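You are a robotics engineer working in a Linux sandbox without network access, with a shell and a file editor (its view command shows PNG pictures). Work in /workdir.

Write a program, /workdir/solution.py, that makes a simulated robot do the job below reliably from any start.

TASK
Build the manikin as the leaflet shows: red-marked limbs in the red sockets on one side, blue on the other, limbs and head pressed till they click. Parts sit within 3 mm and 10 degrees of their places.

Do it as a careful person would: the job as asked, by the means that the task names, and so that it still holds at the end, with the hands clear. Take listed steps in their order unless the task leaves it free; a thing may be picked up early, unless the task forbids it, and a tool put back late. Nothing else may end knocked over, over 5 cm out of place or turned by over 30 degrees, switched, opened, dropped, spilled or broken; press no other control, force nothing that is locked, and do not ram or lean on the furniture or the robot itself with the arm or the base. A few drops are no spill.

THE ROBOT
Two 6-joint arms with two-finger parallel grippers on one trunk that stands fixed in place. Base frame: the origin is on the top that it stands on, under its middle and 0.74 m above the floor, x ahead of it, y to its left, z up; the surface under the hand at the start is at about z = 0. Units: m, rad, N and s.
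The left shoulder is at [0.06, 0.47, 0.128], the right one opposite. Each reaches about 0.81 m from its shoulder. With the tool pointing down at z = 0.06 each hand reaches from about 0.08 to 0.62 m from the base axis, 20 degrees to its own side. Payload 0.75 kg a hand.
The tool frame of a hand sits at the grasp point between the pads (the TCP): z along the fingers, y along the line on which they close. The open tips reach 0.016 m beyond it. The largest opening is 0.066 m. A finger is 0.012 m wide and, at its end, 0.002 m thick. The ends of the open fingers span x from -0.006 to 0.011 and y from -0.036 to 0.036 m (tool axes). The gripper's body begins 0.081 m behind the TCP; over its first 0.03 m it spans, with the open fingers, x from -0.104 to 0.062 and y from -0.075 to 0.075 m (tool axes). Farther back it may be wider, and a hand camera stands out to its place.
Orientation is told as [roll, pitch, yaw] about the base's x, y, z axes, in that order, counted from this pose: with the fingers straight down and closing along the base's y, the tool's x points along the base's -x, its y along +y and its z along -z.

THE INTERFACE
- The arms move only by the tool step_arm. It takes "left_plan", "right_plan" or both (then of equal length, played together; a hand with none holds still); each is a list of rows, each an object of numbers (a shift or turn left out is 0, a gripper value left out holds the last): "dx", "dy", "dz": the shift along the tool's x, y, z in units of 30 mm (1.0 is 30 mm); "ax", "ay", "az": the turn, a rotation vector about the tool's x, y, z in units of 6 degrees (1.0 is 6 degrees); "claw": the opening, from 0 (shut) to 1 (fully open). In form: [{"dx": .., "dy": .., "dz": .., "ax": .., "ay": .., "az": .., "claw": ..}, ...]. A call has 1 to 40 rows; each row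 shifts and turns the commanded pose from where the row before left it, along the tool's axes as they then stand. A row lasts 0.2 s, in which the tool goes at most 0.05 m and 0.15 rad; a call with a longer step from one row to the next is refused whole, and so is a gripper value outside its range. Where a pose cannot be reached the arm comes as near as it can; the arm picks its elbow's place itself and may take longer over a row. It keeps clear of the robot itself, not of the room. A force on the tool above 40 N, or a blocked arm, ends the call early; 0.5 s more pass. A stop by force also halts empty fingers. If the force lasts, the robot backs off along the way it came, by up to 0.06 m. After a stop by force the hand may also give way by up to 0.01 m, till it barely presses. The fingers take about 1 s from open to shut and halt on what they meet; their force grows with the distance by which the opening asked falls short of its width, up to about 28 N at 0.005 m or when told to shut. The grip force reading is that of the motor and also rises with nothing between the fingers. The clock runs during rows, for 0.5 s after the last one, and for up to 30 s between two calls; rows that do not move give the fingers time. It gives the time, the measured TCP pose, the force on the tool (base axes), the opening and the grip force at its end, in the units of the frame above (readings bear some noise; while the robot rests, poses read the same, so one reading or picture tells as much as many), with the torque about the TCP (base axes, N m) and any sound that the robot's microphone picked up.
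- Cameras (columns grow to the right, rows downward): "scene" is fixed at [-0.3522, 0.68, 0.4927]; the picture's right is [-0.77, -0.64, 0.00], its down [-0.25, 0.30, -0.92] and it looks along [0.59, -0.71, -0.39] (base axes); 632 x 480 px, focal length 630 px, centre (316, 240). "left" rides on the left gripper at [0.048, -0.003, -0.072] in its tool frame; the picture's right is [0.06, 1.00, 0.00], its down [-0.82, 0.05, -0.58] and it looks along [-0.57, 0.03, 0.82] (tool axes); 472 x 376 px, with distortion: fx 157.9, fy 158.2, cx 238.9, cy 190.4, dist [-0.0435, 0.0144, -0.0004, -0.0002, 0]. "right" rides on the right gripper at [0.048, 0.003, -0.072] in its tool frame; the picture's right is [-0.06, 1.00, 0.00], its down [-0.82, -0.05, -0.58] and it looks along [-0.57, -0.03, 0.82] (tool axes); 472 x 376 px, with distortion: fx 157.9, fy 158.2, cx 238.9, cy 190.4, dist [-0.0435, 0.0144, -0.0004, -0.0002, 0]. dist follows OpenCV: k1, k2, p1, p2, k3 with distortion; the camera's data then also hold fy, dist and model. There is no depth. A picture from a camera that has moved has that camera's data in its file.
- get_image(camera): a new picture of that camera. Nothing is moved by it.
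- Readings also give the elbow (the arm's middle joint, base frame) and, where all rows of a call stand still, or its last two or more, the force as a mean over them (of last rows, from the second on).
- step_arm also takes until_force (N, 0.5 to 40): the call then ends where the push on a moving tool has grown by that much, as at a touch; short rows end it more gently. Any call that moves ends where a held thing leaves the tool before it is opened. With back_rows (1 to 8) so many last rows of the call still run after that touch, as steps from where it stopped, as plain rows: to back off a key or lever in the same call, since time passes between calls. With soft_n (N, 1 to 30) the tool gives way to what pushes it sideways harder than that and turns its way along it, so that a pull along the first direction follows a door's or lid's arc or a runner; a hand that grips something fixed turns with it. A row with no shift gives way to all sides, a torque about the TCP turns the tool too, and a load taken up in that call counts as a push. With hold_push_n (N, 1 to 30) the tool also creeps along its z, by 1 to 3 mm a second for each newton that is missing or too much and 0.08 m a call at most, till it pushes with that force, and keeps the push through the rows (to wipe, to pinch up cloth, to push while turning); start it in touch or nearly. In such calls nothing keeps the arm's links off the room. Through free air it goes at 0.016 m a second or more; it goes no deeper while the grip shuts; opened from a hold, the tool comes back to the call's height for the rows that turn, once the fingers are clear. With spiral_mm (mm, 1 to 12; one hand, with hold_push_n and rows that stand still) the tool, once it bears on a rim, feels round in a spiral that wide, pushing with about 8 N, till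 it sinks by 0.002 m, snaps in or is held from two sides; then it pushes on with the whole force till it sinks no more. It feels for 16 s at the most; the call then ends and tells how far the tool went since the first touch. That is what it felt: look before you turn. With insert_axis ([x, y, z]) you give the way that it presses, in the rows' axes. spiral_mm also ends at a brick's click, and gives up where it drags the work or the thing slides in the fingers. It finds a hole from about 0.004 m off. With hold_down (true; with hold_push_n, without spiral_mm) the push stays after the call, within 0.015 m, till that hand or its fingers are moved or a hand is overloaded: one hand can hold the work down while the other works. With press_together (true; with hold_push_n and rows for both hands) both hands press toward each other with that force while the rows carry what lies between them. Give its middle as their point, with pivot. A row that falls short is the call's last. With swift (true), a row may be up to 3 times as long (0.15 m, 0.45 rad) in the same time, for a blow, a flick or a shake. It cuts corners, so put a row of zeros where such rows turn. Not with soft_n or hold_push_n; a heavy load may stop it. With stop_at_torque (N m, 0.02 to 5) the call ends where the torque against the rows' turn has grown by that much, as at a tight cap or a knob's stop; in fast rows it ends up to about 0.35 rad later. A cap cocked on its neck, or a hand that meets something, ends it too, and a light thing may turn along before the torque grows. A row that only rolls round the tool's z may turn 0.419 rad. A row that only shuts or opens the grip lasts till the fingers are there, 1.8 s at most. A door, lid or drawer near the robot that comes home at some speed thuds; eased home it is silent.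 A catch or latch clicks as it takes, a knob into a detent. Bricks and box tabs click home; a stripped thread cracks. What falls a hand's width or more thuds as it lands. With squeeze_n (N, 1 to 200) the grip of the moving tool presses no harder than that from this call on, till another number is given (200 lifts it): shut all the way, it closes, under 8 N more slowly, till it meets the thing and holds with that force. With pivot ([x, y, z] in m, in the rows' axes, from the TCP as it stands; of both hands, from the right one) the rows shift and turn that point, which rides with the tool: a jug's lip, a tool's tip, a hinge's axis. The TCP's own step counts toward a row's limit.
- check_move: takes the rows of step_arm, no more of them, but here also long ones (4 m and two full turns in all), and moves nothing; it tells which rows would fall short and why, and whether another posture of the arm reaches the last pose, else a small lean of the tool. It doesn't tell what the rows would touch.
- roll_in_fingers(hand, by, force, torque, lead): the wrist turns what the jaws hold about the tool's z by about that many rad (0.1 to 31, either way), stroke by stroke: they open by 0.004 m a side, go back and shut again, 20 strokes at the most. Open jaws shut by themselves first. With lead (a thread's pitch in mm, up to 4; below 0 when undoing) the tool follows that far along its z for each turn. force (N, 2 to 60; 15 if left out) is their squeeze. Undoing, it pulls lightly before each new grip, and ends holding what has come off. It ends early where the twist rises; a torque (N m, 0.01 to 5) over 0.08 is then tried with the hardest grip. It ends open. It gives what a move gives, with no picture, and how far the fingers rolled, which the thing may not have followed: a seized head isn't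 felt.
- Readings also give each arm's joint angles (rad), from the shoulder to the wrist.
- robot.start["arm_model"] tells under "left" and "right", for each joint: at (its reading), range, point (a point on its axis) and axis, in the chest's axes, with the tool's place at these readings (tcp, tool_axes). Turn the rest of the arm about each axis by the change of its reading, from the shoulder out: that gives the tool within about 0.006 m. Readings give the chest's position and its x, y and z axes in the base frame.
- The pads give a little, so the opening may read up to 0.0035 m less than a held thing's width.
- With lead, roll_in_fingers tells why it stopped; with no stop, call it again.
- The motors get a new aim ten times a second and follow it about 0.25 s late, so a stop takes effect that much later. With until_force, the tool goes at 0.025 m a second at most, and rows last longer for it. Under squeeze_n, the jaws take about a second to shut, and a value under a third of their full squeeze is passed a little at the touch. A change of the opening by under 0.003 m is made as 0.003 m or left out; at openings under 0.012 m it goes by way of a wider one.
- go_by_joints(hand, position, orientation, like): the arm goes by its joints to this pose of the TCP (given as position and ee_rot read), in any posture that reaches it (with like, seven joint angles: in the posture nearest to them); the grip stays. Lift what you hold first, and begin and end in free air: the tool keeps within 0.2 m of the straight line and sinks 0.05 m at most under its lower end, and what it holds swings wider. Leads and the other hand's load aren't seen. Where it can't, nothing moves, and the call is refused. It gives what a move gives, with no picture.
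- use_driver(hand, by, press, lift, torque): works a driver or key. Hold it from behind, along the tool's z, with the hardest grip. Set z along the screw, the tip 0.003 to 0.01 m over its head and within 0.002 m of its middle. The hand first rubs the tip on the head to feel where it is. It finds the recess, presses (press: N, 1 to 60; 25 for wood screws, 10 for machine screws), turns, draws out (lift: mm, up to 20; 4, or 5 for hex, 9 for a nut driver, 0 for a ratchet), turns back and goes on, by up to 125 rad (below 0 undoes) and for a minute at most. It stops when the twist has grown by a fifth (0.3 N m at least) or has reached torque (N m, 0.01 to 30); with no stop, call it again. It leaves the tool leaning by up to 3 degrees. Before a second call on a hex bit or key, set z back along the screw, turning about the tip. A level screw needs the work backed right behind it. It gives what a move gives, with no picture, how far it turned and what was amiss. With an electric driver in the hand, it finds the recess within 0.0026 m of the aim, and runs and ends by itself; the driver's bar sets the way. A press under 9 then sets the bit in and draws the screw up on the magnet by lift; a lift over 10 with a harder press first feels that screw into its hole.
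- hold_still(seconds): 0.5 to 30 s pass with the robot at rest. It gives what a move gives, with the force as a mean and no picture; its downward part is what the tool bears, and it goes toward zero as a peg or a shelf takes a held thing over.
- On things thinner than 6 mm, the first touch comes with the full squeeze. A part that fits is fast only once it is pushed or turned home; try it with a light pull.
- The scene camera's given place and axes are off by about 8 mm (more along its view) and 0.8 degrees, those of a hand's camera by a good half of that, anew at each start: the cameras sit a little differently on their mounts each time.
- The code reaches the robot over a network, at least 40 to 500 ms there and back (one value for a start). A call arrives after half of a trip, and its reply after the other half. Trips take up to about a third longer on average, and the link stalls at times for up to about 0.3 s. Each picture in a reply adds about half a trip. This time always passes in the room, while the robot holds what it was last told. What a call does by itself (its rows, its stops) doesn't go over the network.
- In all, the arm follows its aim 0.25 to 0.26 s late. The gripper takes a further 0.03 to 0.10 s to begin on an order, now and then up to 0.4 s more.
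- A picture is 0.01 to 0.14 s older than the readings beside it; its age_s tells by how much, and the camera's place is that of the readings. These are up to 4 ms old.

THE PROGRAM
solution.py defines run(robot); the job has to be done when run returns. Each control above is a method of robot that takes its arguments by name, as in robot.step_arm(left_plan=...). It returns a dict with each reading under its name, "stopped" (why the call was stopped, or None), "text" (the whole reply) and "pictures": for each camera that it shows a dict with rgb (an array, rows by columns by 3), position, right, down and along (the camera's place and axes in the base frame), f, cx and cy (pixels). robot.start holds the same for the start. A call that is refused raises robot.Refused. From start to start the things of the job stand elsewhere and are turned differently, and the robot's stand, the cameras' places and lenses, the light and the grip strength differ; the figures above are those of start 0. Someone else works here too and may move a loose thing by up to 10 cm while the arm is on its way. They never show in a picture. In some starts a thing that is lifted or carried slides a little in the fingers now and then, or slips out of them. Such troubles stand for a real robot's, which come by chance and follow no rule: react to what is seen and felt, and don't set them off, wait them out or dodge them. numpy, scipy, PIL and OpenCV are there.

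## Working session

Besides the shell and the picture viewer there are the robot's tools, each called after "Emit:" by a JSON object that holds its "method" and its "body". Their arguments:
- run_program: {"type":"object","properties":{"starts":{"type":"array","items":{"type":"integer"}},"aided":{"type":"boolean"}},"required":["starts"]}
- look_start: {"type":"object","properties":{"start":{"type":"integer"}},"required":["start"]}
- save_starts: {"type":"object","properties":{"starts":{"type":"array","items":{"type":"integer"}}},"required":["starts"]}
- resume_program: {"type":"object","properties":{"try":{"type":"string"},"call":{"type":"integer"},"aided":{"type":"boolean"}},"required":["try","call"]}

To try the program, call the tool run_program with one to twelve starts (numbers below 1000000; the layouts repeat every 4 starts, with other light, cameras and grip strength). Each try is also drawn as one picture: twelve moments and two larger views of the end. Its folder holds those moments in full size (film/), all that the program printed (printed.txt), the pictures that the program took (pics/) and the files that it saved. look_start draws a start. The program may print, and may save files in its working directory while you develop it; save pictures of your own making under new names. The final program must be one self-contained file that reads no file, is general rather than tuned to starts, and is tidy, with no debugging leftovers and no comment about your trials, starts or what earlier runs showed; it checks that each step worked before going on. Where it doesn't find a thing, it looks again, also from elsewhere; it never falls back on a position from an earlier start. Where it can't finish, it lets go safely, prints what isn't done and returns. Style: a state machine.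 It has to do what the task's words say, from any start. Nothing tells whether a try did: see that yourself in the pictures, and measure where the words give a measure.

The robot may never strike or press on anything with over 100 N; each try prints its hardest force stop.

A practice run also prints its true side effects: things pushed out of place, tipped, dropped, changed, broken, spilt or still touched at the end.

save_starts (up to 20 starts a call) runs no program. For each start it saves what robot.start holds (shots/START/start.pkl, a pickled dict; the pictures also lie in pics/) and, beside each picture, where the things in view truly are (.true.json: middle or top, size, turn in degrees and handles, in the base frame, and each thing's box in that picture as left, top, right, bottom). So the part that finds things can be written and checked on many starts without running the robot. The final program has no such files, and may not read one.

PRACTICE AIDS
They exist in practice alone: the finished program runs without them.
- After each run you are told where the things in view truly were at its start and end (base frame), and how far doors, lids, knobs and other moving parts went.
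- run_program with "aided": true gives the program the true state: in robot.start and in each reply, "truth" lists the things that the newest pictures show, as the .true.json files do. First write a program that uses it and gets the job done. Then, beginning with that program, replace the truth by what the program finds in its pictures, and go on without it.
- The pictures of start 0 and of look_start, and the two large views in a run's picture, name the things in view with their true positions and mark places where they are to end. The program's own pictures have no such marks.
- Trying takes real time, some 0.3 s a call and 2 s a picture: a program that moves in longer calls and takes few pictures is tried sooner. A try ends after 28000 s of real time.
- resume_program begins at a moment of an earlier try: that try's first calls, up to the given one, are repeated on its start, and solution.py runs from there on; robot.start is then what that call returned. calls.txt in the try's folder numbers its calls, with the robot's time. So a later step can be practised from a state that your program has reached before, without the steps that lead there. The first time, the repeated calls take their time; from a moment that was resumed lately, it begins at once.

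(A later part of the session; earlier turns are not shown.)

Emit:
{"method": "run_program", "body": {"starts": [77,78,79,80,81,82,83,84]}}

```text
start 77: the program ran to its end; ended at 1441 s after 823 calls; force stops 0; side effects: none; picture: runs/042_start77/film.png
truly, at the start (base frame, m): manikin stand middle [0.299, 0.053, 0.149], turned -72.0 degrees; manikin pelvis middle [0.15, 0.027, 0.016], turned -83.0 degrees; manikin waist ball middle [0.071, 0.064, 0.009], turned -104.0 degrees; manikin chest middle [0.039, 0.165, 0.029], turned -53.0 degrees; manikin neck middle [0.131, -0.047, 0.008], turned -103.0 degrees; straight manikin leg middle [0.332, 0.247, 0.084], turned -69.0 degrees; bent manikin leg middle [0.338, -0.088, 0.084], turned -121.0 degrees; raised manikin arm middle [0.293, 0.356, 0.15], turned -69.0 degrees; hanging manikin arm middle [0.267, -0.188, 0.07], turned -121.0 degrees; manikin head middle [0.048, -0.128, 0.02], turned -117.0 degrees; leaflet middle [0.532, 0.031, 0.133], turned -88.0 degrees; limb holder middle [0.306, -0.135, 0.053], turned -121.0 degrees; limb holder middle [0.318, 0.29, 0.053], turned -69.0 degrees
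truly, at the end (base frame, m): manikin stand middle [0.299, 0.053, 0.149], turned -73.0 degrees; manikin pelvis middle [0.299, 0.053, 0.177], turned -76.0 degrees; manikin waist ball middle [0.299, 0.053, 0.202], turned -3.0 degrees; manikin chest middle [0.3, 0.053, 0.24], turned -74.0 degrees; manikin neck middle [0.299, 0.053, 0.277], turned 13.0 degrees; straight manikin leg middle [0.288, 0.069, 0.084], turned -75.0 degrees; bent manikin leg middle [0.297, 0.025, 0.084], turned -75.0 degrees; raised manikin arm middle [0.283, 0.112, 0.3], turned -74.0 degrees; hanging manikin arm middle [0.311, -0.006, 0.22], turned -73.0 degrees; manikin head middle [0.299, 0.053, 0.304], turned 103.0 degrees; limb holder middle [0.318, 0.291, 0.053], turned -69.0 degrees; ink pad middle [0.065, -0.72, 0.147], turned -90.0 degrees

start 78: the program ran to its end; ended at 1808 s after 906 calls; force stops 0; side effects: none; picture: runs/042_start78/film.png
truly, at the start (base frame, m): manikin stand middle [0.24, -0.018, 0.149], turned -97.0 degrees; manikin pelvis middle [0.111, -0.026, 0.016], turned -107.0 degrees; manikin waist ball middle [0.105, 0.062, 0.009], turned -103.0 degrees; manikin chest middle [0.016, 0.186, 0.029], turned -102.0 degrees; manikin neck middle [0.025, -0.164, 0.008], turned -94.0 degrees; straight manikin leg middle [0.206, 0.203, 0.084], turned -107.0 degrees; bent manikin leg middle [0.232, -0.179, 0.084], turned -103.0 degrees; raised manikin arm middle [0.242, 0.313, 0.15], turned -107.0 degrees; hanging manikin arm middle [0.197, -0.297, 0.07], turned -103.0 degrees; manikin head middle [0.032, -0.23, 0.02], turned -91.0 degrees; limb holder middle [0.222, 0.245, 0.053], turned -107.0 degrees; limb holder middle [0.218, -0.235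, 0.053], turned -103.0 degrees; leaflet middle [0.443, 0.067, 0.133], turned -92.0 degrees
truly, at the end (base frame, m): manikin stand middle [0.242, -0.018, 0.149], turned -97.0 degrees; manikin pelvis middle [0.241, -0.018, 0.177], turned -99.0 degrees; manikin waist ball middle [0.241, -0.019, 0.202], turned 98.0 degrees; manikin chest middle [0.241, -0.018, 0.24], turned -98.0 degrees; manikin neck middle [0.242, -0.018, 0.277], turned 55.0 degrees; straight manikin leg middle [0.238, 0.001, 0.084], turned -98.0 degrees; bent manikin leg middle [0.228, -0.042, 0.084], turned -99.0 degrees; raised manikin arm middle [0.251, 0.043, 0.3], turned -100.0 degrees; hanging manikin arm middle [0.228, -0.077, 0.22], turned -96.0 degrees; manikin head middle [0.241, -0.018, 0.304], turned 22.0 degrees; limb holder middle [0.222, 0.245, 0.053], turned -107.0 degrees; limb holder middle [0.218, -0.235, 0.053], turned -103.0 degrees
Trouble: the waist does not stand as it seemed to

start 79: the program ran to its end; ended at 2170 s after 1358 calls; force stops 0; side effects: none; picture: runs/042_start79/film.png
truly, at the start (base frame, m): manikin stand middle [0.282, 0.024, 0.149], turned -93.0 degrees; manikin pelvis middle [0.166, -0.008, 0.016], turned -77.0 degrees; manikin waist ball middle [0.108, 0.078, 0.009], turned -115.0 degrees; manikin chest middle [0.154, 0.269, 0.029], turned -79.0 degrees; manikin neck middle [0.164, -0.104, 0.008], turned -115.0 degrees; straight manikin leg middle [0.316, 0.171, 0.084], turned -56.0 degrees; bent manikin leg middle [0.287, -0.147, 0.084], turned -114.0 degrees; raised manikin arm middle [0.254, 0.268, 0.15], turned -56.0 degrees; hanging manikin arm middle [0.231, -0.256, 0.07], turned -114.0 degrees; manikin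 head middle [0.152, -0.272, 0.02], turned -74.0 degrees; leaflet middle [0.509, 0.065, 0.133], turned -87.0 degrees; limb holder middle [0.293, 0.209, 0.053], turned -56.0 degrees; limb holder middle [0.262, -0.198, 0.053], turned -114.0 degrees
truly, at the end (base frame, m): manikin stand middle [0.283, 0.024, 0.149], turned -91.0 degrees; manikin pelvis middle [0.283, 0.024, 0.177], turned -93.0 degrees; manikin waist ball middle [0.283, 0.024, 0.202], turned -40.0 degrees; manikin chest middle [0.283, 0.024, 0.24], turned -92.0 degrees; manikin neck middle [0.282, 0.024, 0.277], turned -152.0 degrees; straight manikin leg middle [0.277, 0.043, 0.084], turned -92.0 degrees; bent manikin leg middle [0.272, -0.002, 0.084], turned -91.0 degrees; raised manikin arm middle [0.285, 0.085, 0.3], turned -94.0 degrees; hanging manikin arm middle [0.275, -0.035, 0.22], turned -92.0 degrees; manikin head middle [0.283, 0.023, 0.304], turned 45.0 degrees; ink pad middle [0.065, -0.72, 0.147], turned -90.0 degrees; limb holder middle [0.292, 0.21, 0.053], turned -57.0 degrees; limb holder middle [0.263, -0.201, 0.053], turned -115.0 degrees

start 80: the program ran to its end; ended at 1923 s after 1027 calls; force stops 0; side effects: none; picture: runs/042_start80/film.png
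truly, at the start (base frame, m): manikin stand middle [0.22, 0.08, 0.149], turned -89.0 degrees; manikin pelvis middle [0.131, -0.045, 0.016], turned -117.0 degrees; manikin waist ball middle [0.079, 0.071, 0.009], turned -81.0 degrees; manikin chest middle [0.04, 0.226, 0.029], turned -58.0 degrees; straight manikin leg middle [0.27, 0.218, 0.084], turned -85.0 degrees; bent manikin leg middle [0.244, -0.094, 0.084], turned -91.0 degrees; raised manikin arm middle [0.261, 0.333, 0.15], turned -85.0 degrees; hanging manikin arm middle [0.235, -0.216, 0.07], turned -91.0 degrees; manikin head middle [0.047, -0.185, 0.02], turned -123.0 degrees; leaflet middle [0.485, 0.155, 0.133], turned -88.0 degrees; limb holder middle [0.242, -0.151, 0.053], turned -91.0 degrees; limb holder middle [0.268, 0.263, 0.053], turned -85.0 degrees
truly, at the end (base frame, m): manikin stand middle [0.22, 0.08, 0.149], turned -89.0 degrees; manikin pelvis middle [0.22, 0.08, 0.177], turned -90.0 degrees; manikin waist ball middle [0.22, 0.08, 0.202], turned -67.0 degrees; manikin chest middle [0.22, 0.08, 0.24], turned -90.0 degrees; manikin neck middle [0.22, 0.08, 0.277], turned -58.0 degrees; straight manikin leg middle [0.214, 0.099, 0.084], turned -90.0 degrees; bent manikin leg middle [0.21, 0.054, 0.084], turned -88.0 degrees; raised manikin arm middle [0.22, 0.142, 0.3], turned -89.0 degrees; hanging manikin arm middle [0.214, 0.02, 0.22], turned -90.0 degrees; manikin head middle [0.22, 0.08, 0.304], turned 89.0 degrees; limb holder middle [0.269, 0.263, 0.053], turned -85.0 degrees; ink pad middle [0.065, -0.72, 0.147], turned -90.0 degrees; leaflet middle [0.485, 0.155, 0.133], turned -88.0 degrees

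start 81: the program ran to its end; ended at 1445 s after 852 calls; force stops 0; side effects: none; picture: runs/042_start81/film.png
truly, at the start (base frame, m): manikin stand middle [0.299, 0.053, 0.149], turned -72.0 degrees; manikin pelvis middle [0.15, 0.027, 0.016], turned -83.0 degrees; manikin waist ball middle [0.071, 0.064, 0.009], turned -104.0 degrees; manikin chest middle [0.039, 0.165, 0.029], turned -53.0 degrees; manikin neck middle [0.131, -0.047, 0.008], turned -103.0 degrees; straight manikin leg middle [0.332, 0.247, 0.084], turned -69.0 degrees; bent manikin leg middle [0.338, -0.088, 0.084], turned -121.0 degrees; raised manikin arm middle [0.293, 0.356, 0.15], turned -69.0 degrees; hanging manikin arm middle [0.267, -0.188, 0.07], turned -121.0 degrees; manikin head middle [0.048, -0.128, 0.02], turned -117.0 degrees; limb holder middle [0.306, -0.135, 0.053], turned -121.0 degrees; leaflet middle [0.532, 0.031, 0.133], turned -88.0 degrees; limb holder middle [0.318, 0.29, 0.053], turned -69.0 degrees
truly, at the end (base frame, m): manikin stand middle [0.298, 0.052, 0.149], turned -73.0 degrees; manikin pelvis middle [0.299, 0.052, 0.177], turned -71.0 degrees; manikin waist ball middle [0.299, 0.052, 0.202], turned -3.0 degrees; manikin chest middle [0.299, 0.052, 0.24], turned -74.0 degrees; manikin neck middle [0.298, 0.052, 0.277], turned 38.0 degrees; straight manikin leg middle [0.287, 0.068, 0.084], turned -74.0 degrees; bent manikin leg middle [0.296, 0.025, 0.084], turned -73.0 degrees; raised manikin arm middle [0.281, 0.112, 0.299], turned -73.0 degrees; hanging manikin arm middle [0.308, -0.007, 0.221], turned -77.0 degrees; manikin head middle [0.299, 0.052, 0.304], turned 106.0 degrees; limb holder middle [0.318,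 0.29, 0.053], turned -69.0 degrees; ink pad middle [0.065, -0.72, 0.147], turned -90.0 degrees

start 82: the program ran to its end; ended at 1672 s after 1053 calls; force stops 0; side effects: none; picture: runs/042_start82/film.png
truly, at the start (base frame, m): manikin stand middle [0.24, -0.018, 0.149], turned -97.0 degrees; manikin pelvis middle [0.111, -0.026, 0.016], turned -107.0 degrees; manikin waist ball middle [0.105, 0.062, 0.009], turned -103.0 degrees; manikin chest middle [0.016, 0.186, 0.029], turned -102.0 degrees; manikin neck middle [0.025, -0.164, 0.008], turned -94.0 degrees; straight manikin leg middle [0.206, 0.203, 0.084], turned -107.0 degrees; bent manikin leg middle [0.232, -0.179, 0.084], turned -103.0 degrees; raised manikin arm middle [0.242, 0.313, 0.15], turned -107.0 degrees; hanging manikin arm middle [0.197, -0.297, 0.07], turned -103.0 degrees; manikin head middle [0.032, -0.23, 0.02], turned -91.0 degrees; limb holder middle [0.222, 0.245, 0.053], turned -107.0 degrees; limb holder middle [0.218, -0.235, 0.053], turned -103.0 degrees; leaflet middle [0.443, 0.067, 0.133], turned -92.0 degrees
truly, at the end (base frame, m): manikin stand middle [0.24, -0.018, 0.149], turned -97.0 degrees; manikin pelvis middle [0.24, -0.018, 0.177], turned -98.0 degrees; manikin waist ball middle [0.24, -0.017, 0.202], turned -47.0 degrees; manikin chest middle [0.24, -0.018, 0.24], turned -98.0 degrees; manikin neck middle [0.241, -0.018, 0.277], turned 74.0 degrees; straight manikin leg middle [0.236, 0.002, 0.084], turned -97.0 degrees; bent manikin leg middle [0.227, -0.042, 0.084], turned -98.0 degrees; raised manikin arm middle [0.249, 0.044, 0.299], turned -98.0 degrees; hanging manikin arm middle [0.228, -0.076, 0.221], turned -95.0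 degrees; manikin head middle [0.24, -0.018, 0.304], turned 113.0 degrees; limb holder middle [0.222, 0.245, 0.053], turned -107.0 degrees; limb holder middle [0.218, -0.236, 0.053], turned -104.0 degrees

start 83: the program ran to its end; ended at 3202 s after 1505 calls; force stops 0; side effects: mk arm red on the floor; picture: runs/042_start83/film.png
truly, at the start (base frame, m): manikin stand middle [0.282, 0.024, 0.149], turned -93.0 degrees; manikin pelvis middle [0.166, -0.008, 0.016], turned -77.0 degrees; manikin waist ball middle [0.108, 0.078, 0.009], turned -115.0 degrees; manikin chest middle [0.154, 0.269, 0.029], turned -79.0 degrees; manikin neck middle [0.164, -0.104, 0.008], turned -115.0 degrees; straight manikin leg middle [0.316, 0.171, 0.084], turned -56.0 degrees; bent manikin leg middle [0.287, -0.147, 0.084], turned -114.0 degrees; raised manikin arm middle [0.254, 0.268, 0.15], turned -56.0 degrees; hanging manikin arm middle [0.231, -0.256, 0.07], turned -114.0 degrees; manikin head middle [0.152, -0.272, 0.02], turned -74.0 degrees; leaflet middle [0.509, 0.065, 0.133], turned -87.0 degrees; limb holder middle [0.262, -0.198, 0.053], turned -114.0 degrees; limb holder middle [0.293, 0.209, 0.053], turned -56.0 degrees
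truly, at the end (base frame, m): manikin stand middle [0.283, 0.023, 0.149], turned -97.0 degrees; manikin pelvis middle [0.283, 0.023, 0.177], turned -96.0 degrees; manikin waist ball middle [0.283, 0.022, 0.202], turned -36.0 degrees; manikin chest middle [0.283, 0.023, 0.24], turned -97.0 degrees; manikin neck middle [0.283, 0.023, 0.277], turned -139.0 degrees; straight manikin leg middle [0.279, 0.042, 0.084], turned -98.0 degrees; bent manikin leg middle [0.269, -0.001, 0.084], turned -98.0 degrees; hanging manikin arm middle [0.269, -0.035, 0.219], turned -97.0 degrees; manikin head middle [0.283, 0.023, 0.304], turned 31.0 degrees; limb holder middle [0.424, 0.35, 0.053], turned -45.0 degrees; limb holder middle [0.263, -0.201, 0.053], turned -115.0 degrees
Trouble: the red arm has slipped out of the fingers
Trouble: not found: red arm
Trouble: not found: red arm
Trouble: not found: red arm
Trouble: not found: red arm
Trouble: not found: red arm
Trouble: not found: red arm
Trouble: not found: red arm
Trouble: not found: red arm
Trouble: not found: red arm
Trouble: not found: red arm
Not done: the red arm is not in its place

start 84: the program ran to its end; ended at 1623 s after 825 calls; force stops 0; side effects: none; picture: runs/042_start84/film.png
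truly, at the start (base frame, m): manikin stand middle [0.22, 0.08, 0.149], turned -89.0 degrees; manikin pelvis middle [0.131, -0.045, 0.016], turned -117.0 degrees; manikin waist ball middle [0.079, 0.071, 0.009], turned -81.0 degrees; manikin chest middle [0.04, 0.226, 0.029], turned -58.0 degrees; manikin neck middle [0.156, -0.145, 0.008], turned -112.0 degrees; straight manikin leg middle [0.27, 0.218, 0.084], turned -85.0 degrees; bent manikin leg middle [0.244, -0.094, 0.084], turned -91.0 degrees; raised manikin arm middle [0.261, 0.333, 0.15], turned -85.0 degrees; hanging manikin arm middle [0.235, -0.216, 0.07], turned -91.0 degrees; manikin head middle [0.047, -0.185, 0.02], turned -123.0 degrees; leaflet middle [0.485, 0.155, 0.133], turned -88.0 degrees; limb holder middle [0.268, 0.263, 0.053], turned -85.0 degrees; limb holder middle [0.242, -0.151, 0.053], turned -91.0 degrees
truly, at the end (base frame, m): manikin stand middle [0.22, 0.08, 0.149], turned -90.0 degrees; manikin pelvis middle [0.22, 0.08, 0.177], turned -92.0 degrees; manikin waist ball middle [0.22, 0.08, 0.202], turned -66.0 degrees; manikin chest middle [0.22, 0.08, 0.24], turned -92.0 degrees; manikin neck middle [0.22, 0.08, 0.277], turned -169.0 degrees; straight manikin leg middle [0.214, 0.099, 0.084], turned -91.0 degrees; bent manikin leg middle [0.21, 0.055, 0.084], turned -89.0 degrees; raised manikin arm middle [0.222, 0.142, 0.3], turned -92.0 degrees; hanging manikin arm middle [0.213, 0.021, 0.22], turned -91.0 degrees; manikin head middle [0.22, 0.081, 0.304], turned 90.0 degrees; limb holder middle [0.269, 0.264, 0.053], turned -84.0 degrees; ink pad middle [0.065, -0.72, 0.147], turned -90.0 degrees; leaflet middle [0.485, 0.155, 0.133], turned -88.0 degrees
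```

```bash
cd /workdir && md5sum solution.py && ls runs/042_start83 && cat runs/042_start83/printed.txt | head -40 && ls runs/042_start83/film && wc -l runs/042_start83/calls.txt && head -5 runs/042_start83/calls.txt | cut -c1-300 && cat sheet.py
```

```text
58f5ace3e69b5f16252fb7e1ae6dba49  solution.py
calls.txt
film
film.png
pics
printed.txt
solution.py
Trouble: the red arm has slipped out of the fingers
Trouble: not found: red arm
Trouble: not found: red arm
Trouble: not found: red arm
Trouble: not found: red arm
Trouble: not found: red arm
Trouble: not found: red arm
Trouble: not found: red arm
Trouble: not found: red arm
Trouble: not found: red arm
Trouble: not found: red arm
Not done: the red arm is not in its place
00_0s.png
01_74s.png
02_135s.png
03_319s.png
04_495s.png
05_851s.png
06_1053s.png
07_1446s.png
08_1801s.png
09_2464s.png
10_2878s.png
11_3202s.png
1505 runs/042_start83/calls.txt
1 2.9 s step_arm
2 5.3 s step_arm
3 12.5 s step_arm
4 17.6 s step_arm
5 21.0 s step_arm
import sys,glob,os,cv2,numpy as np
run,t0,t1,step=sys.argv[1],float(sys.argv[2]),float(sys.argv[3]),int(sys.argv[4]); side=sys.argv[5] if len(sys.argv)>5 else ''
T={int(l.split()[0]):float(l.split()[1]) for l in open(f'runs/{run}/calls.txt')} if os.path.exists(f'runs/{run}/calls.txt') else {}
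F=sorted((int(os.path.basename(f).split('_')[0]),f) for f in glob.glob(f'runs/{run}/pics/*{side}.png'))
F=[(n,f) for n,f in F if n and t0<=T.get(n,n)<=t1][::step]; ims=[]
for n,f in F[:48]:
    im=np.ascontiguousarray(cv2.resize(cv2.imread(f),(236,188),interpolation=cv2.INTER_AREA)[::-1,::-1]); cv2.putText(im,'%d %s %.0fs'%(n,f.split('_')[-1][0],T.get(n,0)),(2,14),0,.5,(0,255,255),1); ims.append(im)
c=8 if len(ims)>30 else 6
while len(ims)%c: ims.append(ims[0]*0)
cv2.imwrite('v/sheet.png',np.vstack([np.hstack(ims[i:i+c]) for i in range(0,len(ims),c)])); print(len(F))
```

View /workdir/runs/042_start83/film.png

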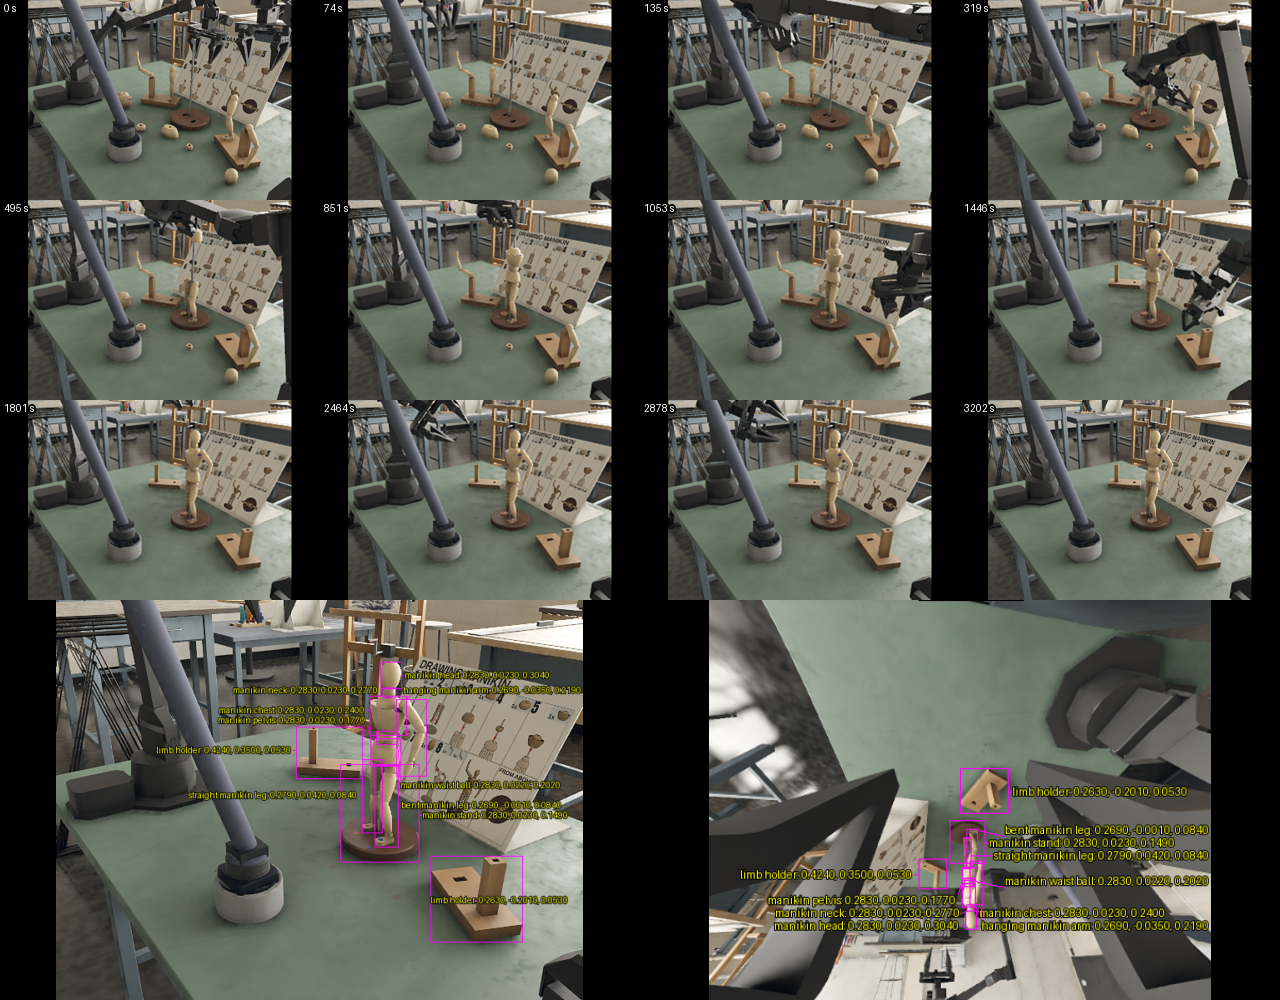

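```bash
cd /workdir && export OMP_NUM_THREADS=1 && awk '$2>1200 && $2<1480' runs/042_start83/calls.txt | awk '{printf "%s:%s:%s ", $1,$2,$4} END{print ""}' | cut -c1-6000; ls runs/042_start83/pics | wc -l; ls runs/042_start83/pics | sed -n '1,6p'; python sheet.py 042_start83 1250 1460 1
```

```text
677:1201.6:step_arm 678:1201.8:get_image 679:1203.3:step_arm 680:1204.6:step_arm 681:1205.8:step_arm 682:1206.9:step_arm 683:1209.3:step_arm 684:1211.7:step_arm 685:1218.9:step_arm 686:1225.3:step_arm 687:1227.3:step_arm 688:1230.7:step_arm 689:1231.7:step_arm 690:1231.9:get_image 691:1234.9:step_arm 692:1235.8:step_arm 693:1236.1:get_image 694:1241.1:step_arm 695:1242.1:step_arm 696:1242.3:get_image 697:1246.3:step_arm 698:1247.3:step_arm 699:1247.5:get_image 700:1251.1:step_arm 701:1252.1:step_arm 702:1252.3:get_image 703:1255.5:step_arm 704:1256.5:step_arm 705:1256.7:get_image 706:1261.1:step_arm 707:1262.1:step_arm 708:1262.3:get_image 709:1267.4:step_arm 710:1268.4:step_arm 711:1268.7:get_image 712:1273.2:step_arm 713:1274.2:step_arm 714:1274.5:get_image 715:1278.5:step_arm 716:1279.4:step_arm 717:1279.7:get_image 718:1284.5:step_arm 719:1285.6:step_arm 720:1285.9:get_image 721:1289.0:step_arm 722:1290.0:step_arm 723:1290.3:get_image 724:1295.8:step_arm 725:1297.8:step_arm 726:1301.3:step_arm 727:1302.3:step_arm 728:1302.6:get_image 729:1305.5:step_arm 730:1306.5:step_arm 731:1306.7:get_image 732:1311.7:step_arm 733:1312.7:step_arm 734:1313.0:get_image 735:1316.9:step_arm 736:1317.9:step_arm 737:1318.2:get_image 738:1321.7:step_arm 739:1322.7:step_arm 740:1323.0:get_image 741:1326.2:step_arm 742:1327.2:step_arm 743:1327.5:get_image 744:1331.9:step_arm 745:1332.9:step_arm 746:1333.1:get_image 747:1338.2:step_arm 748:1339.1:step_arm 749:1339.4:get_image 750:1344.0:step_arm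 751:1345.0:step_arm 752:1345.3:get_image 753:1349.3:step_arm 754:1350.4:step_arm 755:1350.7:get_image 756:1355.4:step_arm 757:1356.4:step_arm 758:1356.7:get_image 759:1359.9:step_arm 760:1360.9:step_arm 761:1361.1:get_image 762:1366.9:step_arm 763:1405.4:step_arm 764:1408.1:step_arm 765:1409.2:step_arm 766:1409.4:get_image 767:1416.1:step_arm 768:1417.1:step_arm 769:1417.4:get_image 770:1426.8:step_arm 771:1429.8:step_arm 772:1435.3:step_arm 773:1436.3:step_arm 774:1436.5:get_image 775:1446.1:step_arm 776:1447.3:step_arm 777:1448.2:step_arm 778:1448.5:get_image 779:1456.6:step_arm 780:1475.5:step_arm 781:1476.4:step_arm 782:1476.7:get_image 783:1479.7:step_arm 
934
000_left.json
000_left.png
000_right.json
000_right.png
000_scene.json
000_scene.png
25
```

```bash
cd /workdir && ls -la src && wc -l src/*
```

```text
total 144
drwxr-xr-x  2 agent agent  4096 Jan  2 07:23 .
drwxr-xr-x 19 agent agent  4096 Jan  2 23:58 ..
-rw-r--r--  1 agent agent  6651 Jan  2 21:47 10_geometry.py
-rw-r--r--  1 agent agent  4351 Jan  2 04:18 15_shapes.py
-rw-r--r--  1 agent agent  6947 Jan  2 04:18 17_models.py
-rw-r--r--  1 agent agent 11910 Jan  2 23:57 20_camera.py
-rw-r--r--  1 agent agent 11120 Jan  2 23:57 25_fit.py
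-rw-r--r--  1 agent agent  9920 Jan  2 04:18 27_find.py
-rw-r--r--  1 agent agent  6742 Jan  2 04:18 30_arm.py
-rw-r--r--  1 agent agent  8732 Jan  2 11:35 35_plan.py
-rw-r--r--  1 agent agent 10354 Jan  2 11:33 40_grasp.py
-rw-r--r--  1 agent agent  2832 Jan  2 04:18 45_look.py
-rw-r--r--  1 agent agent  9983 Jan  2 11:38 50_shop.py
-rw-r--r--  1 agent agent 28115 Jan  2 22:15 70_job.py
   186 src/10_geometry.py
    84 src/15_shapes.py
   138 src/17_models.py
   246 src/20_camera.py
   187 src/25_fit.py
   160 src/27_find.py
   152 src/30_arm.py
   158 src/35_plan.py
   172 src/40_grasp.py
    47 src/45_look.py
   205 src/50_shop.py
   529 src/70_job.py
  2264 total
```

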